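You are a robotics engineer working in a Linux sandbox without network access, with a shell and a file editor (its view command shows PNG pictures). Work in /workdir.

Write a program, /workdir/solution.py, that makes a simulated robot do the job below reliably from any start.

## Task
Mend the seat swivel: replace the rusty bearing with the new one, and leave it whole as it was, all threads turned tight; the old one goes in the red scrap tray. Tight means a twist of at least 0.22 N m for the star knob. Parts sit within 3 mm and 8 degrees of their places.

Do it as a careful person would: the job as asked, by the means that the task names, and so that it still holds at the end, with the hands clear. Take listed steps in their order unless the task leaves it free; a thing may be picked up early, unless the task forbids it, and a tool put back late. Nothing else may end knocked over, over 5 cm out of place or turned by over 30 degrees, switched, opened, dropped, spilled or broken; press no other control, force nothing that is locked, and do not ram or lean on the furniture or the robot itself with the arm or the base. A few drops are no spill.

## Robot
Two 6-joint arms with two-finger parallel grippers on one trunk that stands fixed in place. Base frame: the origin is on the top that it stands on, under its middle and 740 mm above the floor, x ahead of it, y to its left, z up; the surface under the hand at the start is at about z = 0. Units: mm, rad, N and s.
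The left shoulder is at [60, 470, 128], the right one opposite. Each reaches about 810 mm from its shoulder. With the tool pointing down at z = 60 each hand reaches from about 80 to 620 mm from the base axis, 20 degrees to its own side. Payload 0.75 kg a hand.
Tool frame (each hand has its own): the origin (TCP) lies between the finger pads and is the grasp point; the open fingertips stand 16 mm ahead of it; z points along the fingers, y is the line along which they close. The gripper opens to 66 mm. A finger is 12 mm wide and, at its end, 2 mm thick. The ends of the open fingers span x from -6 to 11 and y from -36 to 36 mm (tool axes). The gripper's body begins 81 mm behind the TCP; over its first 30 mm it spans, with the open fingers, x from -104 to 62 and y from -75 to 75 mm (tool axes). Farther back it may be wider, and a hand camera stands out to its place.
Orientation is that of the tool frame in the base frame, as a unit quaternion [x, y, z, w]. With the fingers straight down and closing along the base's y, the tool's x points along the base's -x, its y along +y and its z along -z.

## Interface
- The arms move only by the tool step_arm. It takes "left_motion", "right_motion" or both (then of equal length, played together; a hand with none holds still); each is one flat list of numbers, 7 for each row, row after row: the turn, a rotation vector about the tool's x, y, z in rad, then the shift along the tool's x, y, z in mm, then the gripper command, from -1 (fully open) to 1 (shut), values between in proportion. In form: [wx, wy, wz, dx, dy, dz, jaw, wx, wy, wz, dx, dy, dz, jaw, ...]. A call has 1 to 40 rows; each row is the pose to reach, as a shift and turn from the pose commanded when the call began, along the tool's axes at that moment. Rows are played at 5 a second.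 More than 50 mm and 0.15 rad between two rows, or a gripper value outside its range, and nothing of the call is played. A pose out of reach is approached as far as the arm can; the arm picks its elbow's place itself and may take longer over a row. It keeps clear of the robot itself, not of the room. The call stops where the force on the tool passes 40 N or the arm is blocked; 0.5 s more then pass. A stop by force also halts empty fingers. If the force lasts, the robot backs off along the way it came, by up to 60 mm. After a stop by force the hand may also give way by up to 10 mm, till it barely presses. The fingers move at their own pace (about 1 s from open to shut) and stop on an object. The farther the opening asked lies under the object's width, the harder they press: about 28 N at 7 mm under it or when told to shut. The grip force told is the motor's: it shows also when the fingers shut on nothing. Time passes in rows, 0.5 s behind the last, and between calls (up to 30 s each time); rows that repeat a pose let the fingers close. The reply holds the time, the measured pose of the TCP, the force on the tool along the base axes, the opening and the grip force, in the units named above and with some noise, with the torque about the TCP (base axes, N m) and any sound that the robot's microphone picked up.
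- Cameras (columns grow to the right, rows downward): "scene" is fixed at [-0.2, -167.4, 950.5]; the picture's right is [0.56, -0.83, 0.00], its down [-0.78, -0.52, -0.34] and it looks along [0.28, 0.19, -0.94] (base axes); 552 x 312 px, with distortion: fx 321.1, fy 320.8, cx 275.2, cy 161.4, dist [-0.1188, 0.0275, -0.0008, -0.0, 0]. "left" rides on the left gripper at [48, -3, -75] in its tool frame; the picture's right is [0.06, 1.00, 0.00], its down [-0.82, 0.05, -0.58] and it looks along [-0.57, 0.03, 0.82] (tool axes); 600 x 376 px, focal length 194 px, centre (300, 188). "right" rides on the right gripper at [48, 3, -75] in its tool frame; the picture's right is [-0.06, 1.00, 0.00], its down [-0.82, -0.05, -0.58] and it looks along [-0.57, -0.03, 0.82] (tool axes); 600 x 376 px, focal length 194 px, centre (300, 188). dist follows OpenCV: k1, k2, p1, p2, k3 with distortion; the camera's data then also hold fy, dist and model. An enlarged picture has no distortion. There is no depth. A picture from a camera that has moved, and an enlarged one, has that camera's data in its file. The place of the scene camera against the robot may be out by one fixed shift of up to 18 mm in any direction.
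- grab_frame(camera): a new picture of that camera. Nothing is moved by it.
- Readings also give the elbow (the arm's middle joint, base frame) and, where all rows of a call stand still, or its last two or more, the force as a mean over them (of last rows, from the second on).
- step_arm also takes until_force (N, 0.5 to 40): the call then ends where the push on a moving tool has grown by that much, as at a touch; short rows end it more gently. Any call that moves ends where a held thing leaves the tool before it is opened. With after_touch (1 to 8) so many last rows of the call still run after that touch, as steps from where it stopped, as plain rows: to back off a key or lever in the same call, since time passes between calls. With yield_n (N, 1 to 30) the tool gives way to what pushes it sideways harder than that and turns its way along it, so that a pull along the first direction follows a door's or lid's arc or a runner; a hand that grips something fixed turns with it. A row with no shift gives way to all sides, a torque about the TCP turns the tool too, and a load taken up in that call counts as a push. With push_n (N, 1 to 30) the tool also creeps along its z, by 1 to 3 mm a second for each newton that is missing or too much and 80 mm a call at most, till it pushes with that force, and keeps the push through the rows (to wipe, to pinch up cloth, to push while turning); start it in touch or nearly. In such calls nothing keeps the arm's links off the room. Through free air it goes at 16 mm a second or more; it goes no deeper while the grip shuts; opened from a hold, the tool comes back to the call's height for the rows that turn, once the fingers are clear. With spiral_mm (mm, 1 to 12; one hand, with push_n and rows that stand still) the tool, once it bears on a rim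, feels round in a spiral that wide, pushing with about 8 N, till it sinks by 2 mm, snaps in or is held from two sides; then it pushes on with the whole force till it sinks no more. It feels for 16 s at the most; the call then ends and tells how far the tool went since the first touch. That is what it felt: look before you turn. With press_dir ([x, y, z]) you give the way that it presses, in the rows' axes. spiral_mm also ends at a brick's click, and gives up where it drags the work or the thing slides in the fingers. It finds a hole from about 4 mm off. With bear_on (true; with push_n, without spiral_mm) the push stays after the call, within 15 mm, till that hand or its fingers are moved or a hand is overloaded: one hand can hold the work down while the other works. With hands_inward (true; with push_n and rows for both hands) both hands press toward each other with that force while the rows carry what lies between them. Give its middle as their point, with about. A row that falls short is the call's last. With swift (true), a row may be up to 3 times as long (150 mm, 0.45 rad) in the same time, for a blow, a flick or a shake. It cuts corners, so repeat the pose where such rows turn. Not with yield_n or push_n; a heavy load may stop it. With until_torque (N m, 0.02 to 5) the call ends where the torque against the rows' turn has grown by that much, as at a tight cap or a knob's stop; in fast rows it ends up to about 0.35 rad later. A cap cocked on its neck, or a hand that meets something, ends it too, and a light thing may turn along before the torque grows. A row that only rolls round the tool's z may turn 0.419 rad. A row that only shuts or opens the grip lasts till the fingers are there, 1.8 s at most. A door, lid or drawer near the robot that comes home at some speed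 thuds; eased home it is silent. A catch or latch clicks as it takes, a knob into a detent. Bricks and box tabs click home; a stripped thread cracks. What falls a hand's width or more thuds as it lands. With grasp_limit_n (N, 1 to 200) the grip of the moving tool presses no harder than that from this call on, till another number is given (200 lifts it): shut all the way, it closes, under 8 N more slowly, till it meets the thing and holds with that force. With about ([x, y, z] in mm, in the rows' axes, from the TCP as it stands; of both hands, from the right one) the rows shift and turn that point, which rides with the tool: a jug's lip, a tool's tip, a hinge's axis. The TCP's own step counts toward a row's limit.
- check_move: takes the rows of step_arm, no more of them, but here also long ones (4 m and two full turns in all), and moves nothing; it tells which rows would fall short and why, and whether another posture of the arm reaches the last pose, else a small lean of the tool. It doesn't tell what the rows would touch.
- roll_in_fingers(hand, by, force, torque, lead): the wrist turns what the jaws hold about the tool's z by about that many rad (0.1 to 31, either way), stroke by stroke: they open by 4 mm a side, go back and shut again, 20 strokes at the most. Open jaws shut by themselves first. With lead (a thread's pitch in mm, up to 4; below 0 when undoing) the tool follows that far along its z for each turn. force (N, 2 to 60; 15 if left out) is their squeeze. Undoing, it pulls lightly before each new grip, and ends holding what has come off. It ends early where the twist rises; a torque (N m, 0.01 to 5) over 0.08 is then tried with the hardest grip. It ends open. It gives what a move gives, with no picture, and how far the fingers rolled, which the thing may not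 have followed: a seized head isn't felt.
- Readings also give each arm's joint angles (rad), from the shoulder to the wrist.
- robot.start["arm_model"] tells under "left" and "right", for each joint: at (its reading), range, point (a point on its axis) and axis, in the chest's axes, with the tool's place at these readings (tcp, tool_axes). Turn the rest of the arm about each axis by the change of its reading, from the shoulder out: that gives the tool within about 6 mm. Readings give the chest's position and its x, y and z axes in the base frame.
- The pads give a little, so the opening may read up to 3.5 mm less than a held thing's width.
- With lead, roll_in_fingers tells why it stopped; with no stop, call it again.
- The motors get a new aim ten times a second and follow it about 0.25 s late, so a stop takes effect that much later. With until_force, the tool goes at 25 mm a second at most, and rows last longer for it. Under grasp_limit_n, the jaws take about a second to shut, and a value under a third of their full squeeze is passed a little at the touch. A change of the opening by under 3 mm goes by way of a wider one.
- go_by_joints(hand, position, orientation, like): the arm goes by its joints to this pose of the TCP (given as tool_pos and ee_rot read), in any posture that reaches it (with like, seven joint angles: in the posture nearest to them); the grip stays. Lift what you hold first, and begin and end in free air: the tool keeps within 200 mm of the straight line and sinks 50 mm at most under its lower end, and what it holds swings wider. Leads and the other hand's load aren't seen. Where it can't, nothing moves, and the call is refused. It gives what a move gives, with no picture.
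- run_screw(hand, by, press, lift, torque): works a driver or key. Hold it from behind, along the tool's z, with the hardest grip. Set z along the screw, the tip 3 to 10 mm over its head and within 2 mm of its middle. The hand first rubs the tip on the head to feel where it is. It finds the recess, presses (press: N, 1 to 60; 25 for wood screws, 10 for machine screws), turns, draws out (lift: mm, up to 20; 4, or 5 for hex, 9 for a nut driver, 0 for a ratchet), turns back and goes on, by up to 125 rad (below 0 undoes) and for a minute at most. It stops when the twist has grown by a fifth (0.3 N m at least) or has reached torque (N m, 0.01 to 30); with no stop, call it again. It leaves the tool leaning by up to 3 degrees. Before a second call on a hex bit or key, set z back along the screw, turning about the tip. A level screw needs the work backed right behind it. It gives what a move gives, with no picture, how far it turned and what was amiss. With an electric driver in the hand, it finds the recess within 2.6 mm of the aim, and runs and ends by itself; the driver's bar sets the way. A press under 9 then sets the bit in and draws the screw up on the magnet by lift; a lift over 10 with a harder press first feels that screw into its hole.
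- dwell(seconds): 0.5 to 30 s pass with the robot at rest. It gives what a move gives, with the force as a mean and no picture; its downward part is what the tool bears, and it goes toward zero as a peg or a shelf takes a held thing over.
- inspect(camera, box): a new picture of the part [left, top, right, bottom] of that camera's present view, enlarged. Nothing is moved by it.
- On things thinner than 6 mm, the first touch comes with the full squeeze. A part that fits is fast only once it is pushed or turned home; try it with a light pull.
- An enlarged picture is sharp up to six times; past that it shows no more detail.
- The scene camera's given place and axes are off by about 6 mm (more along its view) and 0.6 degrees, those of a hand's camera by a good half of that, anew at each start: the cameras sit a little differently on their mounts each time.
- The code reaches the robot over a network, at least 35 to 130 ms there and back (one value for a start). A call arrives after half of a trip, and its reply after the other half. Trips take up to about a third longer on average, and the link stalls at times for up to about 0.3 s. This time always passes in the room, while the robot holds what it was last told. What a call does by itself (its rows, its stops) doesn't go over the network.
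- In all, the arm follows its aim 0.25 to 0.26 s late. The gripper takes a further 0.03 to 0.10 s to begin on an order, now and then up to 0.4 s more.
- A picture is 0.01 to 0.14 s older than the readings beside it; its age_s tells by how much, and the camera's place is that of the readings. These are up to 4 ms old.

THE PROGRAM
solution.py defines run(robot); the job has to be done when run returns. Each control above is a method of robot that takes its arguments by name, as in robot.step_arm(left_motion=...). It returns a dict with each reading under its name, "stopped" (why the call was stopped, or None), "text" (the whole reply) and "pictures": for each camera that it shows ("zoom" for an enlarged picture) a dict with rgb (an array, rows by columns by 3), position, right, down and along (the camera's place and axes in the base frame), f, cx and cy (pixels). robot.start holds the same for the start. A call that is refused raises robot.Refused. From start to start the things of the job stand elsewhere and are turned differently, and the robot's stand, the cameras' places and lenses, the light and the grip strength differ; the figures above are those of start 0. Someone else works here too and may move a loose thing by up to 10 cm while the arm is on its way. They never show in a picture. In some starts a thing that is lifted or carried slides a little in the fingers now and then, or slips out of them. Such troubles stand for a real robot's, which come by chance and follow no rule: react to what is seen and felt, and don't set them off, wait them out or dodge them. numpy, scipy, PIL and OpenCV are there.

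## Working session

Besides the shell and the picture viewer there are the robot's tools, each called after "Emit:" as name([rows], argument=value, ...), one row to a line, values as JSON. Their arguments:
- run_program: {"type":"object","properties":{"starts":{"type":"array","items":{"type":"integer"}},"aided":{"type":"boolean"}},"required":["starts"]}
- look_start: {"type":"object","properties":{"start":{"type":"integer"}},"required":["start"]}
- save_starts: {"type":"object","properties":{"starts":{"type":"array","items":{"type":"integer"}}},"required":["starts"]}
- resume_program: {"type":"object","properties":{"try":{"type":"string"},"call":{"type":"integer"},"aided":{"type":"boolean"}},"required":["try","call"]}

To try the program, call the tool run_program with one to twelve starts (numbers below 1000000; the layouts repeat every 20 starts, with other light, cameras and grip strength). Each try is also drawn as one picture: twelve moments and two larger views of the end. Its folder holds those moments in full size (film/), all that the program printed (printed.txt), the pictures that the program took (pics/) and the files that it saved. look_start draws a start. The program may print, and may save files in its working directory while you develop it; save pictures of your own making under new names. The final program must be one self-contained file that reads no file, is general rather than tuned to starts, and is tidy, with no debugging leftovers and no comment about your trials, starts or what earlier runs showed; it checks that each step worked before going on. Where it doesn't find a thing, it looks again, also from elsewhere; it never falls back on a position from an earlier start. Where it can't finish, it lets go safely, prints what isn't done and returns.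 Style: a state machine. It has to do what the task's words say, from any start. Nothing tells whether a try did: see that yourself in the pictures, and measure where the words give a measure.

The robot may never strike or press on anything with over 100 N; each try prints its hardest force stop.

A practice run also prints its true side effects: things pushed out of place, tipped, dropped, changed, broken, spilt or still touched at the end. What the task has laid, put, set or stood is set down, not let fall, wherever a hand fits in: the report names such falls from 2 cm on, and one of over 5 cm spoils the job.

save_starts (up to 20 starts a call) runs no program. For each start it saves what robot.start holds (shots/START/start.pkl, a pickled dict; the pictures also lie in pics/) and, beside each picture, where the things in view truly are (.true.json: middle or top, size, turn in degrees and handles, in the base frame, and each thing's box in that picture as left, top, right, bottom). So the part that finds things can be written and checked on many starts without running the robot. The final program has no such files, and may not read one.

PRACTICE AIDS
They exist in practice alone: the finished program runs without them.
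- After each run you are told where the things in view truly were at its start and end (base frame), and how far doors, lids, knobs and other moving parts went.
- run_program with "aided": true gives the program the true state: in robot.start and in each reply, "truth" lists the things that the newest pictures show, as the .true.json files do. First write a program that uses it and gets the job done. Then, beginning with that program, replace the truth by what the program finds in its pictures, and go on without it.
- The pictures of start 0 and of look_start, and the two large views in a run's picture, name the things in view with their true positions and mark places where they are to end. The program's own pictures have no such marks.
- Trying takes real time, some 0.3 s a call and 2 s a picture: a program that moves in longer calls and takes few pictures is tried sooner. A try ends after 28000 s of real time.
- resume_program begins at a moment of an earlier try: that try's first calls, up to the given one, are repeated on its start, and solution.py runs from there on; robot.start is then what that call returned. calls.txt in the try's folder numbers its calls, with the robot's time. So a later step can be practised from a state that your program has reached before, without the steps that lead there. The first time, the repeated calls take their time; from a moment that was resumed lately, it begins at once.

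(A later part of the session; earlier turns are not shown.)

```bash
cd /workdir && cat src/d_arm.py
```

```text
# ---------------------------------------------------------------- the arms

class Trouble(Exception):
    """A step did not work out."""


class Chain:
    """The kinematics of one arm, in the base frame."""

    def __init__(self, model, chest):
        self.used = [k for k, axis in enumerate(model["axis"]) if np.linalg.norm(axis) > 0.5]
        self.zero = np.array(model["at"], float)[self.used]
        self.limits = np.array(model["range"], float)[self.used]
        self.points = np.array(model["point"], float)[self.used] + chest
        self.axes = unit(np.array(model["axis"], float)[self.used])
        self.tool = pose(Rotation.from_matrix(np.array(model["tool_axes"]).T).as_matrix(), np.add(model["tcp"], chest))
        self.shoulder = self.points[1]
        self.bones = np.linalg.norm(self.points[2] - self.points[1]) + np.linalg.norm(self.points[4] - self.points[2])
        self.hand = np.linalg.norm(self.tool[:3, 3] - self.points[4])

    def forward(self, joints):
        """The tool's pose, how each joint turns and shifts it, and where the joints are."""
        frame, axes, points = np.eye(4), [], []
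        for axis, point, turn in zip(self.axes, self.points, Rotation.from_rotvec(
                self.axes * (joints - self.zero)[:, None]).as_matrix()):
            axes.append(frame[:3, :3] @ axis)
            points.append(apply(frame, point))
            frame = frame @ pose(turn, point - turn @ point)
        tool = frame @ self.tool
        axes, points = np.array(axes), np.array(points)
        return tool, np.c_[axes, np.cross(axes, tool[:3, 3] - points)].T, points

    def inverse(self, target, joints):
        """Joint angles for a pose, found from the given ones."""
        scale = np.repeat([200.0, 1.0], 3)
        for _ in range(40):
            tool, slopes, _ = self.forward(joints)
            miss = difference(target, tool) * scale
            if np.linalg.norm(miss) < 0.01:
                break
            slopes = slopes * scale[:, None]
            step = np.linalg.solve(slopes.T @ slopes + 10.0 * np.eye(6), slopes.T @ miss)
            joints = joints + step * min(1.0, 0.4 / np.abs(step).max())
            joints = np.clip(joints, self.limits[:, 0] + 0.05, self.limits[:, 1] - 0.05)
            joints[2] = max(joints[2], 0.3)
        return joints

    def wrist(self, target):
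        """Where the wrist is from the shoulder, for this pose."""
        return target[:3, 3] - self.hand * target[:3, 2] - self.shoulder

    def slack(self, target):
        """How much farther (mm) the arm could stretch than it must for this pose."""
        return self.bones - np.linalg.norm(self.wrist(target))

    def unstretched(self, target, spare):
        """The pose, leant outward if need be to leave that much slack: a straight elbow makes the readings unsteady."""
        lever = self.hand * np.cross(target[:3, 2], unit(self.wrist(target)))
        lean = np.clip((spare - self.slack(target)) / np.linalg.norm(lever), 0.0, 0.25)
        return displaced(target, np.r_[lean * unit(lever), 0.0, 0.0, 0.0])


def difference(frame, other):
    """The turn and shift, along the base's axes, that take `other` to `frame`."""
    return np.r_[rotvec(frame[:3, :3] @ other[:3, :3].T), frame[:3, 3] - other[:3, 3]]


def displaced(frame, step):
    return pose(rot(step[:3]) @ frame[:3, :3], frame[:3, 3] + step[3:])


class ReadingError:
    """How far the tool truly is from where the motors tell, learnt from sightings of the stand.

    It is a Gaussian process: joint offsets and sag explain the bulk, a part that fades with distance the rest.
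    The stand may slide a little whenever it is handled, so each such time begins a new epoch.
    """

    def __init__(self, chain):
        self.chain = chain
        self.epoch = 0.0
        self.sightings, self.errors, self.noises = [], [], []
        self.gram = self.weights = None

    def describe(self, joints, load):
        tool, slopes, points = self.chain.forward(joints)
        levers = np.cross(tool[:3, 3] - points, UP)
        sag = slopes * (slopes[:3].T * levers).sum(1) / 500.0
        swivel = np.r_[UP, np.cross(UP, tool[:3, 3] - [350.0, 0.0, 0.0])]
        slide = np.c_[swivel * 0.01, np.eye(6)[:, 3:5]]
        mount = block_diag(tool[:3, :3] * 0.005, tool[:3, :3] * 0.3)
        causes = np.c_[slopes * [0.02, 0.02, 0.03, 0.05, 0.05, 0.05], sag * 0.015, sag * 0.02 * load, mount,
                       swivel * 0.04, np.eye(6)[:, 3:] * 12.0]
        return causes, slide, np.r_[tool[:3, 3] / 120.0, tool[:3, :3].ravel() / 1.2], self.epoch

    @staticmethod
    def kernel(these, those):
        (causes, slides, places, epochs), (causes2, slides2, places2, epochs2) = zip(*these), zip(*those)
        gap = np.square(np.array(places)[:, None] - np.array(places2)[None]).sum(2)
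        rest = np.kron(np.exp(-0.5 * gap), np.diag(np.repeat([0.004, 1.2], 3) ** 2))
        drift = np.kron(np.minimum.outer(epochs, epochs2), np.ones((6, 6)))
        return np.concatenate(causes) @ np.concatenate(causes2).T + rest + drift * (
            np.concatenate(slides) @ np.concatenate(slides2).T)

    def learn(self, joints, load, error, noise):
        self.sightings.append(self.describe(joints, load))
        self.errors.append(error)
        self.noises.append(noise + np.diag(np.repeat([0.0008, 0.12], 3) ** 2))
        self.gram = self.kernel(self.sightings, self.sightings) + block_diag(*self.noises)
        self.weights = np.linalg.solve(self.gram, np.concatenate(self.errors))

    def predict(self, joints, load):
        if self.weights is None:
            return np.zeros(6)
        return self.kernel([self.describe(joints, load)], self.sightings) @ self.weights

    def doubt(self, joints, load):
        """How uncertain (mm) the tool's place is, sideways."""
        here = [self.describe(joints, load)]
        known = self.kernel(here, self.sightings)
        return np.sqrt(np.diag(self.kernel(here, here) - known @ np.linalg.solve(self.gram, known.T))[3:5].sum())


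def lean_of(tool):
    return np.arccos(np.clip(-tool[2, 2], -1.0, 1.0))


def lifted(frame, height):
    return shift(z=height) @ frame


class Arm:
    """One arm with its gripper and camera. Poses given to it and told by it are true ones, not readings."""

    def __init__(self, robot, side):
        self.robot, self.side, self.sign = robot, side, 1 if side == "left" else -1
        self.chain = Chain(robot.start["arm_model"][side], np.array(robot.start["chest position"], float))
        self.error = ReadingError(self.chain)
        self.note(robot.start)
        self.command = self.read
        self.jaw = -1.0
        self.load, self.carried = 0.0, []
        self.parked = False
        self.view = Picture(robot.start["pictures"][side])
        self.mount = inv(self.read) @ self.view.read
        self.white = table_white(self.view)

    def note(self, reply):
        side = self.side
        self.read = pose(Rotation.from_quat(reply[side + "_ee_rot"]).as_matrix(), reply[side + "_tool_pos"])
        self.joints = np.array(reply[side + "_joint angles"], float)[self.chain.used]
        self.force = np.array(reply[side + "_contact_force"], float)
        self.torque = np.array(reply[side + "_wrist_torque"], float)
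        self.opening = float(reply[side + "_grip_width"])

    @property
    def tool(self):
        return displaced(self.read, self.error.predict(self.joints, self.load))

    @property
    def push(self):
        """The upward force on the tool, as the elbow alone feels it: the shoulder's friction would drown it."""
        slopes = self.chain.forward(self.joints)[1][:, 2]
        return slopes @ np.r_[1000 * self.torque, self.force] / slopes[5]

    @property
    def rolled(self):
        """How far the wrist is rolled clockwise from the middle of its range."""
        return self.joints[5] * np.sign(self.chain.axes[5] @ self.chain.tool[:3, 2])

    @property
    def twist(self):
        """The torque against a clockwise roll."""
        return -self.torque @ self.read[:3, 2]

    def hang(self):
        """How far the hand, or what it carries, reaches below the TCP."""
        return -(np.concatenate([HAND_CORNERS] + self.carried) @ self.tool[2, :3]).min()

    def heading(self, place):
        """The direction from the shoulder to a place."""
        out = np.asarray(place, float) - self.chain.shoulder
        return np.arctan2(out[1], out[0])

    def turn_of(self, tool):
        """How far a pose of the tool is turned from the arm's own direction."""
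        return wrap(yaw_of(tool) + np.pi - self.heading(tool[:3, 3]))

    def pointing(self, place, turn=0.0, lean=0.0, back=(0.0, 0.0, 0.0)):
        """The tool's pose with its point `back` at the place: fingers down, turned, then leaning outward."""
        rotation = rot_z(self.heading(place) + turn) @ rot([0, -lean, 0]) @ DOWN
        return pose(rotation, place - rotation @ back)

    def reading_for(self, target):
        """What the motors will tell when the tool is truly at the target, or as near to it as the elbow allows."""
        reading, joints = displaced(target, -self.error.predict(self.joints, self.load)), self.joints
        for _ in range(2):
            joints = self.chain.inverse(reading, joints)
            reading = displaced(target, -self.error.predict(joints, self.load))
        return self.chain.unstretched(reading, np.interp(target[2, 3], (140.0, 160.0), (7.0, 15.0)))

    def slack(self, target):
        return self.chain.slack(displaced(target, -self.error.predict(self.joints, self.load)))

    def toward(self, target, gain=1.0):
        """The command that takes the tool on to the target, keeping what has been made up for the joints' lag."""
        return displaced(self.command, gain * difference(self.reading_for(target), self.read))

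    def play(self, commands, **options):
        """Play poses as rows; True if the torque asked for in the options has ended them."""
        rows = []
        for command in commands:
            relative = inv(self.command) @ command
            rows += [*rotvec(relative), *relative[:3, 3], self.jaw]
        reply = self.robot.step_arm(**{self.side + "_motion": [float(value) for value in rows]}, **options)
        self.note(reply)
        self.parked = False
        self.command = self.read if reply["stopped"] or "out of reach" in reply["text"] else commands[-1]
        if reply["stopped"] and not ("until_torque" in options and "torque" in reply["stopped"]):
            raise Trouble("the arm was stopped")
        return bool(reply["stopped"])

    def glide(self, command, pace=30.0):
        """Send the command along a straight line, easing in and out; an elbow that is nearly straight bends slowly."""
        origin, way = self.command, difference(command, self.command)
        slacks = self.chain.slack(origin), self.chain.slack(command)
        bend = abs(slacks[0] - slacks[1]) / np.interp(min(slacks), (5.0, 15.0, 40.0), (2.5, 9.0, 30.0))
        count = max(np.linalg.norm(way[3:]) / pace, np.linalg.norm(way[:3]) / 0.125, bend)
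        if count <= 2:
            shares = np.arange(1, max(int(np.ceil(count)), 1) + 1)
        else:
            shares = np.cumsum(np.r_[0.5, np.ones(int(np.ceil(count)) - 1), 0.5])
        commands = [displaced(origin, way * share / shares[-1]) for share in shares] + [command]
        for first in range(0, len(commands), 20):
            self.play(commands[first:first + 20])

    def go(self, target, pace=30.0):
        self.glide(self.reading_for(target), pace)

    def rise(self, z, pace=12.0):
        """Go straight up until the TCP is at this height."""
        for _ in range(3):
            if self.tool[2, 3] < z - 2:
                self.glide(self.toward(lifted(self.tool, z - self.tool[2, 3] + 2)), pace)

    def settle(self, target, across=0.6, height=2.0, lift=10.0, tries=8):
        """Come down on the target again and again, making up the miss, so that friction always acts the same way.
        The hand may sag when it moves sideways, so it does that well above the target."""
        tolerance = np.array([0.014, 0.014, 0.03, across, across, height])
        for attempt in range(tries):
            miss = np.abs(difference(self.reading_for(target), self.read))
            if (miss[:5] > [0.07, 0.07, 0.07, 4.0, 4.0]).any():
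                self.glide(self.toward(lifted(target, SAG)), 12.0)
            if self.tool[2, 3] > target[2, 3] + 15:
                self.glide(self.toward(lifted(target, lift)), 12.0)
            goal = self.toward(target, 0.8 if attempt else 1.0)
            self.play([lifted(goal, lift * share) for share in (1, 1, 0.6, 0.3, 0.1, 0, 0)])
            miss = np.abs(difference(self.reading_for(target), self.read)) / tolerance
            if miss.max() < 1 + 0.08 * attempt:
                break
        say('settle', attempt + 1, np.degrees(difference(self.tool, target)[:3]), difference(self.tool, target)[3:], 'push', round(self.push, 1))  # dev
        if miss.max() > 5:
            raise Trouble("the hand does not get to its place")

    def lower(self, line, expected, lowest, steer_to=-np.inf):
        """Go down along the vertical through the pose `line` till the tool bears on something; True if it does.

        Heights are the TCP's. The steps are short near the heights `expected`. Below `steer_to` the tool is no
        longer steered, but left to follow what guides it.
        """
        heights, forces = [self.tool[2, 3]], [self.force[2]]
        while heights[-1] > lowest and len(heights) < 40:
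            tool, z = self.tool, heights[-1]
            step = np.clip(min(z - height - 3 if z > height - 5 else np.inf for height in expected), 3.0, 8.0)
            aim = lifted(line, z - line[2, 3]) if z > steer_to else tool
            self.glide(self.toward(lifted(displaced(tool, 0.6 * difference(aim, tool)), -step)), 4.0)
            heights.append(self.tool[2, 3])
            forces.append(self.force[2])
            pressing = forces[-1] - np.clip(np.percentile(forces, 30), -1.0, 3.5)
            say('  lower', round(self.tool[2, 3] - expected[-1], 1), (self.tool - line)[:2, 3], 'push', round(self.push, 1), round(pressing, 1), self.force)  # dev
            if pressing > 9 or pressing > 3.5 and len(heights) > 2 and heights[-3] - heights[-1] < 1.2:
                return True
        return False

    def ease(self):
        """Take the push off what the tool bears on."""
        self.glide(lifted(self.command, 4.0))
        say('  eased', round(self.push, 1), self.force, round(self.tool[2, 3], 1))  # dev

    def roll(self, angle, step=0.4, sink=0.0, **options):
        """Turn the wrist about the tool's axis, sinking along it on the way; True if a torque has ended that."""
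        count = max(int(np.ceil(abs(angle) / step)), 1)
        origin = self.command
        commands = [origin @ pose(rot_z(angle * share), (0, 0, sink * share)) for share in np.arange(1, count + 1) / count]
        most = min(int(2.9 / step), 40)
        return any(self.play(commands[first:first + most], **options) for first in range(0, count, most))

    def set_jaw(self, opening):
        jaw = float(np.clip(1.0 - opening / 33.0, -1.0, 1.0))
        if jaw != self.jaw:
            self.jaw = jaw
            self.play([self.command] * 2)

    def look(self, points=None, margin=12, load=True):
        """A picture, enlarged around the given points if there are any. It knows the camera's true pose, and what the
        fingers and (with `load`) the thing in them hide."""
        if points is None:
            data = self.robot.grab_frame(camera=self.side)["pictures"][self.side]
        else:
            pixels = self.view.project(apply(inv(self.tool @ self.mount), points))
            size = np.array([self.view.width, self.view.height], float)
            low, high = np.clip(pixels.min(0) - margin, 0, size), np.clip(pixels.max(0) + margin, 0, size)
            half = size / 2 * np.clip(((high - low) / size).max(), 0.2, 1.0)
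            middle = np.clip((low + high) / 2, half, size - half)
            box = [int(round(value)) for value in (*(middle - half), *(middle + half))]
            data = self.robot.inspect(camera=self.side, box=box)["pictures"]["zoom"]
        picture = Picture(data)
        picture.white, picture.camera = self.white, self.tool @ self.mount
        bodies = finger_bodies(self.opening) + finger_roots(self.opening) + self.carried * load
        picture.hand = [apply(inv(self.mount), body) for body in bodies]
        return picture

    def calibrate(self, proof):
        """Find how the camera sits on the hand, from the open fingertips; True if that share of their outline shows."""
        tips = np.concatenate(finger_bodies(self.opening))
        picture = self.look(apply(self.tool, tips[tips[:, 2] > 0]), 40)
        steps = grid(0, 0, 0, span(13, 1), span(11, 1), span(14, 2))
        fit = locate(picture, finger_edges(self.opening), inv(self.mount), [0.003] * 3 + [8] * 3, steps, blur=3.5, spacing=3)
        show('fingers', picture, fit, inv(fit.frame)[:3, 3] - self.mount[:3, 3])  # dev
        if fit.share > proof:
            self.mount = inv(fit.frame)
        return fit.share > proof

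    def learn(self, fit, stand, trust=0.15):
        """Take in a sighting of the stand."""
        tool = stand @ inv(fit.frame) @ inv(self.mount)
        lever = np.block([[np.eye(3), np.zeros((3, 3))], [np.cross(np.eye(3), tool[:3, 3] - stand[:3, 3]).T, np.eye(3)]])
        slopes = lever @ block_diag(stand[:3, :3], stand[:3, :3])
        before = self.tool  # dev
        self.error.learn(self.joints, self.load, difference(tool, self.read), trust * slopes @ fit.covariance @ slopes.T)
        say('sight', self.side, 'innov', np.degrees(difference(tool, before)[:3]), difference(tool, before)[3:], 'left', difference(tool, self.tool)[3:], 'J6', round(self.rolled, 2))  # dev


def table_white(picture):
    """Gains that make the table, which fills most of the upper part of the picture, a neutral light grey."""
    colours = picture.rgb[:picture.height // 3:2, picture.width // 5:-picture.width // 5:2].reshape(-1, 3)
    light = colours[(colours.min(1) > np.percentile(colours.min(1), 35))]
    return (180.0 / np.median(light, axis=0)).astype(np.float32)
```

```bash
cd /workdir && cat src/e_see.py; sed -n 1,330p src/f_job.py
```

```text
# ---------------------------------------------------------------- finding things

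TABLE = np.array([[40.0, -480.0], [590.0, 480.0]])
CELL = 1.5


def blobs(mask, least):
    count, labels, stats, _ = cv2.connectedComponentsWithStats(mask.astype(np.uint8))
    return [labels == k for k in np.argsort(-stats[:, 4]) if k and stats[k, 4] >= least]


def on_plane(picture, pixels, z):
    """Where the rays through the pixels meet the level plane at that height."""
    rays = picture.rays(pixels) @ picture.camera[:3, :3].T
    eye = picture.camera[:3, 3]
    return eye + rays * (z - eye[2]) / np.minimum(rays[..., 2:], -0.05)


def find_stand(picture):
    """The stand's pose in the camera's frame, searched for in the whole picture."""
    green = cv2.GaussianBlur((picture.rgb * picture.white) @ GREENER.astype(np.float32), (0, 0), 1) > 9
    joined = cv2.morphologyEx(green.astype(np.uint8), cv2.MORPH_CLOSE, np.ones((25, 25), np.uint8))
    blind = picture.mask(picture.hand, 4)
    edges = stand_edges([drum(26, 56, 133)])
    best = Fit(np.eye(4))
    for region in blobs(joined, 200)[:5]:
        spots = on_plane(picture, np.argwhere(region & green)[:, ::-1], 15.0)
        middle = (np.percentile(spots, 2, axis=0) + np.percentile(spots, 98, axis=0)) / 2
        if not (150 < middle[0] < 520 and abs(middle[1]) < 330):
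            continue
        for yaw in np.arange(-6, 6) * np.pi / 12:
            guess = inv(picture.camera) @ pose(rot_z(yaw), (middle[0], middle[1], 0.0))
            steps = grid(0, 0, [-0.09, 0, 0.09], span(36, 4), span(36, 4), [-15, 0, 15])
            fit = locate(picture, edges, guess, [0.06, 0.06, 0.3, 60, 60, 25], steps, blind, 2.5, keep=1, spacing=3)
            if fit.found > best.found and fit.share > 0.45:
                best = fit
    return best


def from_above(picture, z):
    """The table as a map with rows along x, true for what lies at the height z, and which cells of it were seen."""
    xs, ys = np.meshgrid(*[np.arange(low, high, CELL) for low, high in TABLE.T], indexing="ij")
    points = apply(inv(picture.camera), np.stack([xs, ys, np.full(xs.shape, z)], -1))
    pixels = picture.project(points)
    seen = picture.inside(pixels) & (points[..., 2] > 20) & ~picture.covered(pixels, picture.mask(picture.hand, 4))
    return picture.sample(pixels) * picture.white, seen


def grain(image, contrast):
    """The direction of the edges in each cell, as a vector at twice their angle that is as long as they are clear."""
    soft = cv2.GaussianBlur(np.atleast_3d(image).astype(np.float32), (0, 0), 0.7)
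    down, along = (np.atleast_3d(slope) for slope in np.gradient(soft, axis=(0, 1)))
    strength = (down ** 2 + along ** 2).mean(2) + contrast ** 2
    return np.dstack([(down ** 2 - along ** 2).mean(2) / strength, (2 * down * along).mean(2) / strength])


def candidates(picture, thing, most):
    """The likeliest poses of a thing that lies on the table, by its shape from above and its colour."""
    image, seen = from_above(picture, thing.level)
    edges = cv2.GaussianBlur(grain(image, 2.5) * seen[..., None], (0, 0), 0.5 + thing.radius / 50)
    coloured = (thing.has_colour(image) & seen).astype(np.float32)
    yaws = np.arange(0.0, thing.period, 8.0 / thing.radius) if thing.period else [0.0]
    scores = []
    for yaw in yaws:
        plan = thing.plan(yaw, CELL)
        outline = grain(plan, 60.0)
        agreed = sum(cv2.filter2D(edges[..., k], -1, outline[..., k], borderType=cv2.BORDER_CONSTANT) for k in (0, 1))
        cover = cv2.filter2D(coloured, -1, plan / plan.sum(), borderType=cv2.BORDER_CONSTANT)
        scores.append(agreed / np.linalg.norm(outline, axis=2).sum() * np.clip(2 * cover, 0, 1))
    best, turn = np.max(scores, 0), np.argmax(scores, 0)
    found = []
    while len(found) < most and best.max() > 0.2:
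        cell = np.unravel_index(best.argmax(), best.shape)
        found.append(pose(rot_z(yaws[turn[cell]]), (*(TABLE[0] + CELL * np.array(cell)), 0.0)))
        cv2.circle(best, (int(cell[1]), int(cell[0])), int(thing.radius / CELL), 0.0, -1)
    return found


def match(picture, thing, guess, reach, turn=0.1, tilt=0.015, hidden_by=(), depth=None):
    """The thing's fit, with its true pose, if the picture shows it within `reach` mm and `turn` rad of the guess.
    `depth` is how far off its height may be, if that is known better."""
    frame, depth = inv(picture.camera) @ guess, depth or reach
    blind = picture.mask(picture.hand + [apply(inv(picture.camera), body) for body in hidden_by], 3)
    distance = max(np.linalg.norm(frame[:3, 3]), 50.0)
    step = max(3.5 * distance / picture.f, reach / 9)
    blur = step * picture.f / distance
    turn_step = 1.5 * step / thing.radius
    steps = grid(0, 0, span(turn_step, turn_step) if thing.period else 0, span(reach, step), span(reach, step),
                 span(depth, 0.8 * distance * turn_step))
    steps[:, 3:] = steps[:, 3:] * [1, 1, 0] + steps[:, 5:] * unit(inv(frame)[:3, 3])
    doubt = [tilt, tilt, 0.3 if thing.period else 1e-4, reach + 2, reach + 2, depth + 2]
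    turns = span(turn, 3 * turn_step) if thing.period and turn > 1.5 * turn_step else [0.0]
    fit = max((locate(picture, thing.edges, frame @ pose(rot_z(angle)), doubt, steps, blind, blur, keep=2)
               for angle in turns), key=Fit.merit)
    shown = picture.mask([apply(fit.frame, body) for body in thing.bodies]) > blind
    colour = np.median(picture.rgb[shown], axis=0) * picture.white if shown.any() else np.ones(3)  # dev
    show(thing.name + (f' tip{thing.tip:.1f}' if thing.tip else ''), picture, fit, 'z', round((picture.camera @ fit.frame)[2, 3], 1), 'tint', np.log(np.maximum(colour[:2], 4) / np.maximum(colour[1:], 4)), 'off', (inv(frame) @ fit.frame)[:3, 3], np.degrees(rotvec(inv(frame) @ fit.frame)))  # dev
    if fit.share > thing.proof and fit.found > 40 and thing.has_colour(picture.rgb[shown] * picture.white).sum() > 0.3 * shown.sum():
        return Fit(picture.camera @ fit.frame, fit.found, fit.sought)
    return None


def match_stand(picture, guess, on_post, proof):
    """The fit of the stand near its guessed pose, or None."""
    frame, blind = inv(picture.camera) @ guess, picture.mask(picture.hand, 5)
    for reach, turn, blur in ((6, 0.0, 3.0), (36, 0.09, 8.0)):
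        steps = grid(0, 0, span(turn, 0.03), span(reach, blur / 2), span(reach, blur / 2), span(reach, 12))
        fit = locate(picture, stand_edges(on_post), frame, [0.03] * 3 + [2 * reach] * 3, steps, blind, blur)
        show("stand", picture, fit)  # dev
        if fit.share > proof and fit.found > 50:
            return fit
    return None


# ---------------------------------------------------------------- the job

SAG = 22.0
ROLL = 2.8
PITCH = 1.25
TIGHT = 0.34
STEEP = 0.6
PATIENCE = 500
SETBACK = 20
LOOKOUTS = ((250, 170), (200, 20), (340, 260), (150, 200))


def level(frame):
    return pose(rot_z(yaw_of(frame)), frame[:3, 3])


def apart(frame, other):
    return np.linalg.norm(frame[:2, 3] - other[:2, 3])


def turned(frame, other):
    return np.linalg.norm(difference(frame, other)[:3])


def grip_pose(arm, part, frame, turn, lean):
    """The tool's pose for pinching a part that lies at `frame`."""
    return arm.pointing(frame[:3, 3] + part.pinch * UP, turn, lean, (2.5 if lean else 0.0, 0.0, 10.0))


def open_for(part):
    return min(part.width + (27.0 if part.width > 35 else 14.0), 66.0)


class Job:
    """The state machine. Each state is a method that does one step, checks it and returns the next state."""

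    def __init__(self, robot):
        self.arms = [Arm(robot, side) for side in ("left", "right")]
        self.old = make_bearing("rusty bearing", ((0.38, 0.9), (0.3, 0.9)))
        self.new = make_bearing("new bearing", ((-0.2, 0.17), (-0.2, 0.25)))
        self.spider, self.collar, self.knob, self.tray = make_spider(), make_collar(), make_knob(), make_tray()
        self.stack = [self.old, self.spider, self.collar, self.knob]
        self.wanted = [self.new] + self.stack[1:]
        self.stand = self.spider_yaw = None
        self.scrapped = self.tight = self.askew = False
        self.arm = self.part = self.grip = self.held = self.bound = self.goal = None
        self.patience, self.fumbles, self.strokes = PATIENCE, 0, 0
        self.blocked = []

    # ---- what is where

    def seat(self, part, yaw=0.0):
        return self.stand @ pose(rot_z(yaw), (0.0, 0.0, part.seat))

    def on_table(self):
        return [thing for thing in self.wanted + [self.old, self.tray] if thing.frame is not None and thing not in self.stack]

    def obstacles(self, but):
        things = [apply(thing.frame, thing.points) for thing in self.on_table() + self.stack if thing is not but]
        return np.concatenate(things + [apply(self.stand, STAND_POINTS), CLEAR_AREA + self.stand[:3, 3], TRUNK])

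    def grounded(self, frame):
        """The pose of a loose part that lies at this place, on the table or on the stand."""
        across = np.abs(apply(inv(self.stand), frame[:3, 3])[:2])
        ground = FOOT[:, 2].max() if across.max() < 45 else PLATE[:, 2].max() if (across < [60, 75]).all() else 0.0
        return lifted(frame, ground - frame[2, 3])

    def in_tray(self):
        return (np.abs(apply(inv(self.tray.frame), self.old.frame[:3, 3])) < [45, 35, 18]).all()

    def left_to_do(self):
        return (["the rusty bearing is not in the scrap tray"] * (not self.scrapped)
                + [f"the {part.name} is not on the post" for part in self.wanted if part not in self.stack]
                + ["the star knob is not tight"] * (not self.tight))

    # ---- looking

    def sight(self, arm, proof=0.75):
        """Correct the arm's readings by a picture of the stand; False if it doesn't show where it was.
        A surprising picture is believed only after the arm has had time to come to rest."""
        bodies = [apply(inv(self.stand) @ part.frame, body) for part in self.stack for body in part.bodies]
        for rested in (False, True):
            if rested:
                arm.note(arm.robot.dwell(seconds=3.0))
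            fit = match_stand(arm.look(apply(self.stand, np.r_[PLATE, STUD]), 16), self.stand, bodies, proof)
            if fit is None:
                continue
            surprise = np.linalg.norm((self.stand @ inv(fit.frame) @ inv(arm.mount) - arm.tool)[:3, 3])
            if surprise > 3 * arm.error.doubt(arm.joints, arm.load) + 3.0:
                say('SURPRISE', surprise, arm.error.doubt(arm.joints, arm.load))  # dev
                if not rested:
                    continue
                self.jog_stand(surprise)
            arm.learn(fit, self.stand)
            return True
        return False

    def regain_stand(self, arm, proof=0.75):
        """Bring the camera over the stand and sight it; if it isn't there, search for it anew."""
        for x, y in LOOKOUTS:
            out = unit((self.stand[:3, 3] - arm.chain.shoulder) * [1, 1, 0])
            self.travel(arm, arm.pointing(self.stand[:3, 3] - 45 * out + 185 * UP, lean=0.1))
            if self.sight(arm, proof):
                return
            self.travel(arm, arm.pointing(np.array([x, arm.sign * y, 260.0]), lean=0.14))
            picture = arm.look()
            fit = find_stand(picture)
            if fit.found:
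                seen, yaw = picture.camera @ fit.frame, yaw_of(self.stand)
                moved = pose(rot_z(yaw + wrap(yaw_of(seen) - yaw, np.pi)), seen[:3, 3] * [1, 1, 0])
                for part in self.stack:
                    part.frame = moved @ inv(self.stand) @ part.frame
                self.stand = moved
                self.jog_stand(8.0)
            proof = min(proof, 0.6)
        raise Trouble("the stand is not to be seen")

    def jog_stand(self, distance):
        """Allow for the stand having slid by about that much."""
        for arm in self.arms:
            arm.error.epoch += distance ** 2

    def look_at(self, arm, thing, guess, reach):
        steps = reach * np.r_[np.eye(3), -np.eye(3)]
        return arm.look(np.concatenate([apply(guess, thing.points) + step for step in steps]), 4)

    def check(self, arm, part, guess, reach, turn=0.12):
        """Look closely for a part on the post near the guessed pose, and note where it is."""
        above = self.stack[self.stack.index(part) + 1:] if part in self.stack else []
        hiding = [apply(other.frame, body) for other in above for body in other.bodies]
        if part is not self.knob:
            hiding += [apply(self.stand, STUD)] + [apply(self.stand, SHANK_END)] * (part is not self.collar)
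        fit = match(self.look_at(arm, part, guess, reach), part, guess, reach, turn, hidden_by=hiding)
        if fit is not None:
            part.frame = level(fit.frame)
        return fit is not None

    def recognise(self, arm, thing, guess):
        """Look closely for a loose thing near the guessed pose, in each way that it may lie, and note the likeliest."""
        picture, best = self.look_at(arm, thing, guess, 14), -np.inf
        for form in thing.forms():
            if best > 0.9:
                break
            if form.tip:
                turn = thing.forms()[0].period if form.tip == np.pi else form.period
                fit = match(picture, form, self.grounded(guess), 12, turn / 2, 0.06, depth=2.0)
            else:
                fit = match(picture, form, guess, 12, form.period / 2 if thing.fallen or thing is self.knob else 0.2)
            if fit is None:
                continue
            height = abs((fit.frame - self.grounded(fit.frame))[2, 3])
            if fit.share - 0.01 * height > best and not (form.tip and height > 5 + arm.error.doubt(arm.joints, arm.load)):
                best = fit.share - 0.01 * height
                if thing is self.tray:
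                    thing.move_to(lifted(fit.frame, -fit.frame[2, 3]))
                else:
                    thing.lie(form.tip).move_to(fit.frame)
        return best > -np.inf

    def spot(self, arm, thing):
        """Look for a loose thing from where the arm is: first where it last was, then all over the picture."""
        if thing.frame is not None and self.recognise(arm, thing, thing.frame):
            return True
        picture, tried = arm.look(), []
        for guess in (guess for form in thing.forms() for guess in candidates(picture, form, 2 if form.tip else 3)):
            if apart(guess, self.stand) > 35 and all(apart(guess, other) > 10 for other in tried):
                tried.append(guess)
                if self.recognise(arm, thing, self.grounded(guess)):
                    return True
        return False

    def seek(self, thing):
        """Look for a thing on the table, from more and more places."""
        if any(self.spot(arm, thing) for arm in self.arms):
            return
        nearer = thing.frame is not None and thing.frame[1, 3] < 0
        for x, y in LOOKOUTS:
            for arm in self.arms[::-1] if nearer else self.arms:
                self.travel(arm, arm.pointing(np.array([x, arm.sign * y, 200.0]), lean=0.14))
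                if self.spot(arm, thing):
                    return
        raise Trouble(f"the {thing.name} is not to be seen")

    def hold(self, frame):
        """Note that the part in the fingers is at this pose."""
        self.held = inv(self.arm.tool) @ frame
        self.arm.carried = [apply(self.held, body) for body in self.part.bodies]

    def check_load(self):
        """See how the part lies in the fingers; it may have slid, or swung about the pads."""
        arm, part = self.arm, self.part
        if not self.gripping():
            raise Trouble(f"the {part.name} is no longer in the fingers")
        picture = arm.look(apply(arm.tool @ self.held, part.points), 30, load=False)
        for pivot, reach in [(0.0, 5), (0.0, 14)] + [(way * angle, 8) for angle in (0.2, 0.4, 0.6) for way in (1, -1)]:
            guess = arm.tool @ PADS @ pose(rot([0.0, pivot, 0.0])) @ inv(PADS) @ self.held
            fit = match(picture, part, guess, reach, 0.025 * reach, 0.017 * reach)
            if fit is not None:
                return self.hold(fit.frame)
        raise Trouble(f"the {part.name} has shifted in the fingers")

    def well_held(self):
        """Whether the part still lies in the fingers much as it was gripped. The knob must turn on the wrist's axis."""
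        moved = self.grip @ self.held
        slide, tilt = np.linalg.norm(moved[:2, 3] + self.part.pinch * moved[:2, 2]), np.linalg.norm(moved[:2, 2])
        say('held', self.part.name, 'slide', round(slide, 1), 'z', round(moved[2, 3], 1), 'tilt', round(tilt, 3))  # dev
        if self.part is self.knob:
            return slide < 3.0 and tilt < 0.07 and -8.0 < moved[2, 3]
        return slide < 7.0 and tilt < 0.2 and self.part.pinch - self.part.height - 3.0 < moved[2, 3]

    def gripping(self):
        return -5.0 < self.arm.opening - self.part.width < 3.0

    # ---- moving about

    def clear_height(self, arm):
        """The TCP's height at which the hand and its load pass over the stand."""
        top = max([POST_TOP] + [part.frame[2, 3] + part.height for part in self.stack])
        return top + (15.0 if arm.carried else 11.0) + arm.hang()

    def travel(self, arm, target):
        """Go up, across and down to the target, with the other arm out of the way."""
        for other in self.arms:
            if other is not arm and not other.parked:
                self.park(other)
        self.cross(arm, target)

    def cross(self, arm, target):
        """A wide turn of the wrist goes by way of its middle, so that it never runs into its end."""
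        line = np.linspace(arm.tool[:2, 3], target[:2, 3], 20)
        near = np.linalg.norm(line - self.stand[:2, 3], axis=1).min() < 160
        height = self.clear_height(arm) if near else 60.0 + arm.hang()
        if apart(arm.tool, target) > 12 or turned(arm.tool, target) > 0.7:
            arm.rise(height)
            if abs(arm.rolled) > 1.5 and lean_of(arm.tool) < 0.4:
                arm.roll(-arm.rolled)
                arm.rise(height)
            if turned(arm.tool, target) > 2.0:
                arm.go(arm.pointing(arm.tool[:3, 3] + SAG * UP))
            arm.go(lifted(target, max(height + SAG - target[2, 3], 0.0)))
        arm.glide(arm.toward(target), 16.0)

    def park(self, arm):
        self.cross(arm, arm.pointing(np.array([255.0, arm.sign * 320.0, 235.0])))
        arm.parked = True

    def let_go(self):
        arm, part = self.arm, self.part
        part.frame = level(arm.tool @ self.held)
        arm.set_jaw(open_for(part))
        self.held, arm.carried, arm.load = None, [], 0.0

    # ---- planning

    def strain(self, arm, tool, obstacles):
        """How awkward a pose is for the arm; from 100 on it is short of reach or of room, or too much for the wrist."""
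        out, turn, lean = apart(tool, self.stand), arm.turn_of(tool), lean_of(tool)
        slack = min(arm.slack(tool), arm.slack(lifted(tool, (POST_TOP + 32 if out < 160 else 90) - tool[2, 3])))
        room = hand_room(apply(inv(tool), obstacles), open_for(self.part)) if out > 20 else np.inf
        cramped = 220 - np.linalg.norm(arm.chain.wrist(tool)[:2])
        wrung = abs(turn) > 2.3 or lean > 0.92 or lean > STEEP and abs(np.cos(turn)) > 0.6
        return (4 * abs(turn) + 0.8 * max(45 - slack, 0) + 3 * max(14 - room, 0) + 0.5 * max(cramped, 0)
                + 100 * (slack < 2 or room < 1 or cramped > 45 or wrung))

    def free_spots(self, arm, part, taken):
        """Places on the table, away from the points taken, where a part can wait; the handiest first."""
        spots = np.array([(x, y) for x in range(int(part.radius) + 70, 341, 20) for y in range(-340, 341, 20)], float)
        gaps = cKDTree(taken[:, :2]).query(spots)[0] - part.radius
        slack = np.array([arm.chain.slack(pose(DOWN, (*spot, 40.0))) for spot in spots])
        out, way, reach = (np.linalg.norm(spots - place[:2], axis=1)
                           for place in (self.stand[:3, 3], part.frame[:3, 3], arm.chain.shoulder))
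        cost = 0.6 * out + 0.4 * way + 0.4 * reach + 6 * np.maximum(45 - gaps, 0) + 3 * np.maximum(185 - out, 0)
        chosen = []
        for k in np.argsort(cost):
            if gaps[k] > 12 and slack[k] > 10 and reach[k] > 230 and all(np.abs(spots[k] - other[:2]).max() > 30 for other in chosen):
                chosen.append(np.r_[spots[k], 0.0])
        return chosen[:16]

    def places(self, arm):
        """Where the part may go, the best first. A small part that is put by leaves room for the spider."""
        if self.bound == "post":
            return [self.seat(self.part)[:3, 3]]
        if self.bound == "tray":
            return [np.r_[self.tray.frame[:2, 3], TRAY_FLOOR]]
        taken = np.concatenate([self.obstacles(self.part)] + self.blocked)
        if self.old in self.stack and self.spider in self.stack and self.part is not self.spider:
            for spot in self.free_spots(arm, self.spider, taken)[:1]:
                taken = np.concatenate([taken] + [spot + ring(share * self.spider.radius, 0) for share in (0.3, 0.65, 1)])
        return self.free_spots(arm, self.part, taken)

    def righting_strain(self, arm, frame, obstacles):
        """How awkward it would be to pick the tipped part up from this pose and swing it upright on the spot."""
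        part, turn = self.part, yaw_of(frame) - arm.heading(frame[:3, 3])
        tools = [grip_pose(arm, part, frame, turn + np.pi * (lean > 0), lean) for lean in part.leans[-2:]]
        swing = frame @ inv(part.righting) @ inv(frame)
        return min(self.strain(arm, tool, obstacles) + self.strain(arm, swing @ tool, obstacles) for tool in tools)

    def aim(self, arm, tool, held, places):
        """The least strain with which the part, held like this, gets from the tool's pose to one of the places,
        and its pose there. The wrist swings best sideways, so a tipped knob is put down across the arm."""
        part = self.part
        obstacles = self.obstacles(part)
        if self.bound == "post" and part is self.spider:
            goals = [(20.0 * (k > 0), self.seat(part, self.spider_yaw + k * np.pi / 2)) for k in range(4)]
        else:
            sideways = part.tip or lean_of(inv(held)) > STEEP
            turns = [np.copysign(np.pi / 2, arm.turn_of(tool))] if sideways else [0.0, -0.5, 0.5, -1.0, 1.0]
            yaw = yaw_of(inv(held)) + np.pi
            goals = [(2.0 * rank, pose(rot_z(arm.heading(place) + turn - yaw), place))
                     for rank, place in enumerate(places) for turn in turns]
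            if part.tip and self.bound == "table":
                goals = [(cost + 0.4 * min(self.righting_strain(arm, goal, obstacles), 150), goal) for cost, goal in goals]
        return min(((cost + self.strain(arm, goal @ inv(held), obstacles), goal) for cost, goal in goals),
                   key=lambda option: option[0], default=(np.inf, None))

    def plan(self):
        """Choose the arm and its grip for the part, to suit both where it is and where it is bound."""
        part, options = self.part, []
        obstacles = self.obstacles(part)
        carried = part.frame @ part.righting if self.bound == "upright" else part.frame
        for arm in self.arms:
            places, turns, step = self.places(arm), span(1.5, 0.5), min(part.period, np.pi)
            if step:
                turns = wrap(yaw_of(part.frame) - arm.heading(part.frame[:3, 3]), step) + step * span(1, 1)
            for lean in part.leans:
                for turn in turns:
                    tool = grip_pose(arm, part, part.frame, turn, lean)
                    strain = 20 * abs(lean) + self.strain(arm, tool, obstacles) - 0.02 * arm.slack(tool)
```

```bash
cd /workdir && sed -n 331,720p src/f_job.py
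```

```text
                    if strain < 100:
                        strain += 20 * abs(lean) * (not part.tip) + 2 * (arm is not self.arm)
                        strain += self.aim(arm, tool, inv(tool) @ carried, places if part.tip else places[:2])[0]
                        options.append((strain, arm, inv(part.frame) @ tool))
        strain, self.arm, self.grip = min(options, key=lambda option: option[0], default=(np.inf, self.arm, None))
        say('plan', part.name, self.bound, 'strain', round(strain, 1), self.arm and self.arm.side, self.grip is not None and (round(lean_of(self.grip), 2), round(self.arm.turn_of(part.frame @ self.grip), 2)))  # dev
        return strain < 100

    # ---- states

    def survey(self):
        """Find the stand with both hand cameras; it is the mark that all places are reckoned from."""
        views = []
        for arm in self.arms:
            for (x, y), proof in zip(LOOKOUTS, (0.9, 0.85, 0.75, 0.7)):
                if arm.calibrate(proof):
                    picture = arm.look()
                    fit = find_stand(picture)
                    show('find stand', picture, fit)  # dev
                    if fit.found:
                        break
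                arm.go(arm.pointing(np.array([x, arm.sign * max(y, 200.0), 290.0])))
            else:
                raise Trouble("the stand is not to be seen")
            seen = picture.camera @ fit.frame
            upright = rot_z(yaw_of(seen)) @ seen[:3, :3].T
            views.append((fit, arm.read[:3, 3] + upright @ (seen - arm.read)[:3, 3], yaw_of(seen)))
        fits, places, yaws = zip(*views)
        self.stand = pose(rot_z(yaws[0] + wrap(yaws[1] - yaws[0], np.pi) / 2), np.mean(places, 0) * [1, 1, 0])
        for arm, fit, yaw in zip(self.arms, fits, yaws):
            arm.learn(fit, self.stand @ pose(rot_z(np.pi * round(wrap(yaw - yaw_of(self.stand)) / np.pi))), 1.0)
        for part in self.stack:
            part.frame = self.seat(part)
        say('stand', self.stand[:3, 3], np.degrees(yaw_of(self.stand)))  # dev
        return self.find_things

    def find_things(self):
        """Find the tray and the new bearing, and see how the spider is turned."""
        self.seek(self.tray)
        self.seek(self.new)
        self.arm = max(self.arms, key=lambda arm: arm.slack(pose(DOWN, self.stand[:3, 3] + 150 * UP)))
        self.regain_stand(self.arm, 0.55)
        if not self.check(self.arm, self.spider, self.seat(self.spider), 8, np.pi / 4):
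            raise Trouble("the spider is not to be seen")
        self.spider_yaw = yaw_of(inv(self.stand) @ self.spider.frame)
        self.spider.frame = self.seat(self.spider, self.spider_yaw)
        self.sight(self.arm)
        return self.choose

    def choose(self):
        """Work out the next move from what is on the post."""
        if self.patience < 0:
            return self.finish
        if self.spider_yaw is None:
            return self.find_things
        if self.askew or self.stack != self.wanted[:len(self.stack)]:
            self.part, self.bound = self.stack[-1], "tray" if self.stack[-1] is self.old else "table"
        elif not self.scrapped:
            self.part, self.bound = self.old, "tray"
        elif self.stack != self.wanted:
            self.part, self.bound = self.wanted[len(self.stack)], "post"
        elif not self.tight:
            self.part, self.bound = self.knob, "post"
        else:
            return self.review
        if self.part.tip:
            self.bound = "upright"
        if not self.plan():
            self.bound = "table"
            if not self.plan():
                raise Trouble(f"no hand can get at the {self.part.name}")
        return self.approach

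    def approach(self):
        """Bring the open hand over the part in two steps, looking at it after each."""
        arm, part = self.arm, self.part
        arm.set_jaw(open_for(part))
        mounted = part in self.stack
        tool = part.frame @ self.grip
        for gap in (max(self.clear_height(arm) - tool[2, 3], 30.0) if mounted else 75.0 - 25 * lean_of(tool), 20.0):
            expected, tip = part.frame, part.tip
            self.travel(arm, lifted(expected @ self.grip, gap))
            if mounted:
                if not self.sight(arm) or not self.check(arm, part, expected, 5, part.period / 2):
                    raise Trouble(f"the {part.name} is not to be seen on the post")
                if part is self.knob:
                    return self.wind
            else:
                if not self.spot(arm, part):
                    self.seek(part)
                    return self.choose
                if apart(part.frame, expected) > 25 or turned(part.frame, expected) > 0.3 or part.tip != tip:
                    return self.choose
        return self.grasp

    def grasp(self):
        """Come down on the part and shut the fingers."""
        arm, part = self.arm, self.part
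        arm.settle(part.frame @ self.grip, 0.8, 1.3)
        arm.set_jaw(0.0)
        say('shut', part.name, arm.opening, (inv(arm.tool) @ part.frame @ self.grip)[:3, 3])  # dev
        if not self.gripping():
            raise Trouble(f"the fingers have missed the {part.name}")
        self.hold(part.frame)
        if part in self.stack:
            self.jog_stand(0.5)
            if part is self.knob:
                return self.screw if self.bound == "post" else self.unscrew
        return self.lift

    def wind(self):
        """Turn the open hand back to where a stroke begins, with the fingers square to the knob's lobes."""
        arm, knob = self.arm, self.knob
        self.strokes += 1
        if self.strokes > 16:
            raise Trouble("the star knob turns without end")
        way = 1 if self.bound == "post" else -1
        roll = -way * ROLL - arm.rolled
        arm.roll(roll + way * (way * (yaw_of(arm.tool) + np.pi - roll - yaw_of(knob.frame)) % knob.period))
        if not self.sight(arm) or not self.check(arm, knob, knob.frame, 4, 0.2):
            raise Trouble("the star knob is not to be seen on the post")
        heading = yaw_of(arm.tool) + np.pi
        heading += wrap(yaw_of(knob.frame) - heading, knob.period)
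        self.grip = inv(knob.frame) @ grip_pose(arm, knob, knob.frame, heading - arm.heading(knob.frame[:3, 3]), 0.0)
        say('knob', (inv(self.stand) @ knob.frame)[:3, 3], np.degrees(yaw_of(knob.frame)))  # dev
        return self.grasp

    def comes_off(self):
        """Pull at the held knob, a little harder than the joints' friction; True if it rises."""
        arm = self.arm
        command, z = arm.command, arm.tool[2, 3]
        for _ in range(5):
            before = arm.tool[2, 3]
            arm.glide(lifted(arm.command, 2.5))
            say('  pull', round(arm.tool[2, 3] - z, 1), round(arm.push, 1))  # dev
            if arm.push < (-18 if arm.tool[2, 3] < before + 0.6 else -24):
                break
            if arm.tool[2, 3] > z + 3:
                return True
        arm.glide(command, 5.0)
        return False

    def unscrew(self):
        """One stroke anticlockwise."""
        arm = self.arm
        self.tight = False
        if self.strokes == 1:
            arm.roll(-0.24, 0.06)
        angle = -ROLL - arm.rolled
        arm.roll(angle, sink=PITCH * angle / (2 * np.pi))
        if self.knob.frame[2, 3] > THREAD_START - 2.5 and self.comes_off():
            return self.lift
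        self.let_go()
        return self.wind

    def lift(self):
        """Lift the part straight off the post or the table."""
        arm, part = self.arm, self.part
        mounted = part in self.stack
        if mounted:
            self.stack.remove(part)
        self.askew, self.strokes, self.fumbles, arm.load = False, 0, 0, part.load
        arm.rise(self.clear_height(arm) if mounted else arm.tool[2, 3] + 25)
        self.check_load()
        if mounted and not self.sight(arm, 0.6):
            raise Trouble("the stand is not where it was")
        if self.bound == "upright":
            arm.rise(arm.tool[2, 3] + 30)
            self.held, self.bound = self.held @ part.righting, "table"
            part.lie(part.next_tip)
        return self.carry

    def carry(self):
        """Take the part over to where it is bound."""
        arm, part = self.arm, self.part
        if self.fumbles > 2 or self.patience < 0 or self.bound == "post" and not self.well_held():
            self.bound = "table"
        strain, self.goal = self.aim(arm, arm.tool, self.held, self.places(arm))
        say('aim', part.name, self.bound, round(strain, 1), self.goal is not None and self.goal[:3, 3])  # dev
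        if strain >= 100:
            if self.bound == "table":
                raise Trouble(f"there is no room for the {part.name}")
            self.bound = "table"
            return self.carry
        gap = POST_TOP + 14 - part.seat if self.bound == "post" else 90.0
        self.travel(arm, lifted(self.goal, gap) @ inv(self.held))
        if self.fumbles <= 2:
            self.check_load()
        if self.bound == "post":
            return self.line_up
        if self.bound == "tray":
            if not self.spot(arm, self.tray):
                self.seek(self.tray)
                return self.carry
            if apart(self.tray.frame, self.goal) > 10:
                return self.carry
        return self.lay

    def lay(self):
        """Set the part down on the table or in the tray, and see that it lies there."""
        arm, part = self.arm, self.part
        tool = self.goal @ inv(self.held)
        tool = lifted(tool, max(self.goal[2, 3] - apply(tool, HAND_CORNERS)[:, 2].min(), 0.0))
        z = tool[2, 3]
        arm.glide(arm.toward(lifted(tool, 16.0)), 12.0)
        arm.lower(tool, [z], z - 20)
        if self.fumbles <= 2 and arm.tool[2, 3] > z + 5:
            self.check_load()
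            if arm.tool[2, 3] - arm.hang() > self.goal[2, 3] + (14 if self.bound == "tray" else 7):
                raise Trouble(f"the {part.name} does not get down")
        arm.ease()
        self.let_go()
        arm.rise(arm.tool[2, 3] + 50)
        if not self.spot(arm, part):
            raise Trouble(f"the {part.name} does not lie where it was put")
        if part is self.old:
            self.scrapped = self.in_tray()
        return self.choose

    def line_up(self):
        """Bring the part's bore exactly over the post."""
        arm, part = self.arm, self.part
        if part is self.knob:
            arm.roll(-ROLL - arm.rolled)
            self.goal = pose(rot_z(yaw_of(arm.tool @ self.held)), self.goal[:3, 3])
        for _ in range(4):
            if not self.sight(arm):
                raise Trouble("the stand is not where it was")
            above = lifted(self.goal, POST_TOP + 5 - part.seat) @ inv(self.held)
            if apart(above, arm.tool) < 0.8 and abs((above - arm.tool)[2, 3]) < 3:
                break
            arm.settle(above, 0.5, 2.0)
            self.check_load()
        return self.insert if part is not self.knob or self.well_held() else self.carry

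    def insert(self):
        """Lower the part down the post to its seat, or the knob onto the start of the thread."""
        arm, part = self.arm, self.part
        line = self.goal @ inv(self.held)
        entry = line[2, 3] + part.entry - part.seat
        rest = THREAD_START if part is self.knob else part.seat
        depth = line[2, 3] + rest - part.seat
        self.jog_stand(0.5)
        arm.lower(line, [entry, depth], depth - 7, entry - 2)
        if abs(arm.tool[2, 3] - depth) > 1.2:
            self.check_load()
        part.frame = level(arm.tool @ self.held)
        say('inserted', part.name, 'over rest', round(part.frame[2, 3] - rest, 1), (arm.tool - line)[:2, 3])  # dev
        if not self.gripping() or part.frame[2, 3] > rest + 1.8:
            raise Trouble(f"the {part.name} does not go down the post")
        self.stack.append(part)
        if part is self.knob:
            return self.screw
        arm.ease()
        self.let_go()
        arm.rise(arm.tool[2, 3] + 25)
        if not self.sight(arm) or not self.check(arm, part, self.goal, 4) or abs(part.frame[2, 3] - part.seat) > 2.5:
            raise Trouble(f"the {part.name} does not sit in its place")
        say('seated', part.name, (inv(self.stand) @ part.frame)[:3, 3], np.degrees(yaw_of(inv(self.stand) @ part.frame)))  # dev
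        return self.choose

    def screw(self):
        """One stroke clockwise, slowly near the end; near the start a pull tells whether the thread has caught."""
        arm, knob = self.arm, self.knob
        z = knob.frame[2, 3]
        starting, ending = z > THREAD_START - 1.0, z < knob.seat + 2.8
        if starting and self.strokes:
            arm.glide(lifted(arm.command, -4.0))
        angle = ROLL - arm.rolled
        if arm.roll(angle, 0.07 if ending else 0.25, PITCH * angle / (2 * np.pi), until_torque=0.15):
            if ending:
                return self.tighten
            self.askew = True
            raise Trouble("the star knob jams")
        say('stroke', round(arm.tool[2, 3], 1), round(arm.push, 1), round(arm.twist, 2))  # dev
        if starting:
            arm.ease()
            if self.comes_off():
                self.stack.remove(knob)
                raise Trouble("the thread has not caught")
        self.let_go()
        return self.wind

    def tighten(self):
        """Turn on in small steps until the twist is well over what counts as tight."""
        arm = self.arm
        for _ in range(30):
            say('  tighten', round(arm.rolled, 3), round(arm.twist, 3), round(rotvec(inv(arm.read) @ arm.command)[2], 3))  # dev
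            if arm.twist >= TIGHT or arm.rolled > ROLL + 0.1:
                break
            arm.roll(0.03)
        self.tight = arm.twist >= TIGHT
        self.let_go()
        return self.choose if self.tight else self.wind

    def review(self):
        """Look the finished swivel over."""
        arm = self.arm
        arm.rise(self.clear_height(arm))
        self.regain_stand(arm)
        for part in (self.knob, self.spider):
            if not self.check(arm, part, part.frame, 4) or abs(part.frame[2, 3] - part.seat) > 2.5:
                raise Trouble(f"the {part.name} does not sit in its place")
            say('final', part.name, (inv(self.stand) @ part.frame)[:3, 3], np.degrees(yaw_of(inv(self.stand) @ part.frame)))  # dev
        return self.finish

    def finish(self):
        """Set down what may still be held, and take the hands away."""
        if self.held is not None:
            self.arm.lower(self.arm.tool, [0.0], 0.0)
            self.let_go()
        for arm in self.arms:
            if not arm.parked and self.stand is not None:
                self.park(arm)

    def recover(self):
        """After a setback: try again with what is still in the fingers, or else get the hand clear."""
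        arm, part = self.arm, self.part
        if self.stand is None:
            return self.survey
        if part is None:
            return self.choose
        if self.held is not None and self.gripping() and part not in self.stack:
            self.fumbles += 1
            if self.bound == "table" and self.goal is not None and apart(arm.tool, self.goal) < 30:
                self.blocked.append(apply(self.goal, part.points))
            arm.rise(self.clear_height(arm) if apart(arm.tool, self.stand) < 160 else 50 + arm.hang())
            return self.carry
        if self.held is not None:
            self.let_go()
        arm.set_jaw(open_for(part))
        arm.rise(self.clear_height(arm))
        return self.take_stock

    def take_stock(self):
        """See where the part last handled is now: on the table below the hand, on the post, or elsewhere."""
        arm, part = self.arm, self.part
        if part in self.stack:
            self.stack.remove(part)
        part.frame = lying = pose(part.frame[:3, :3], part.frame[:3, 3] * [1, 1, 0])
        part.fallen = True
        if apart(lying, self.stand) < 60 or not self.spot(arm, part):
            self.regain_stand(arm, 0.6)
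            part.lie(0.0)
            for z in np.arange(part.seat + 3, part.entry + 5, 9.0):
                guess = pose(lying[:3, :3], self.stand[:3, 3] + z * UP)
                if self.check(arm, part, guess, 6, part.period / 2) and apart(part.frame, self.stand) < 5:
                    self.stack.append(part)
                    self.askew |= part is not self.knob and part.frame[2, 3] > part.seat + 2.5
                    return self.choose
            part.frame = lying
            self.seek(part)
        self.askew = False
        if part is self.old:
            self.scrapped = self.in_tray()
        return self.choose

    def step(self, state, refusal):
        """Run one state and return the next. Patience wears with each state, and faster with each setback:
        when it is used up the job is wound up, and when that fails too it is left."""
        self.patience -= 1
        try:
            state = state()
        except (Trouble, refusal) as trouble:
            print(f"Setback: {trouble}")
            self.patience -= SETBACK
            state = self.recover
        if state is None or self.patience < -6 * SETBACK:
            return None
        return self.finish if self.patience < -3 * SETBACK else state


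def run(robot):
    job = Job(robot)
    state = job.survey
    while state is not None:
        enter(job, state)  # dev
        state = job.step(state, robot.Refused)
    undone = job.left_to_do()
    print("Not done: " + "; ".join(undone) if undone else "The swivel is mended.")
```

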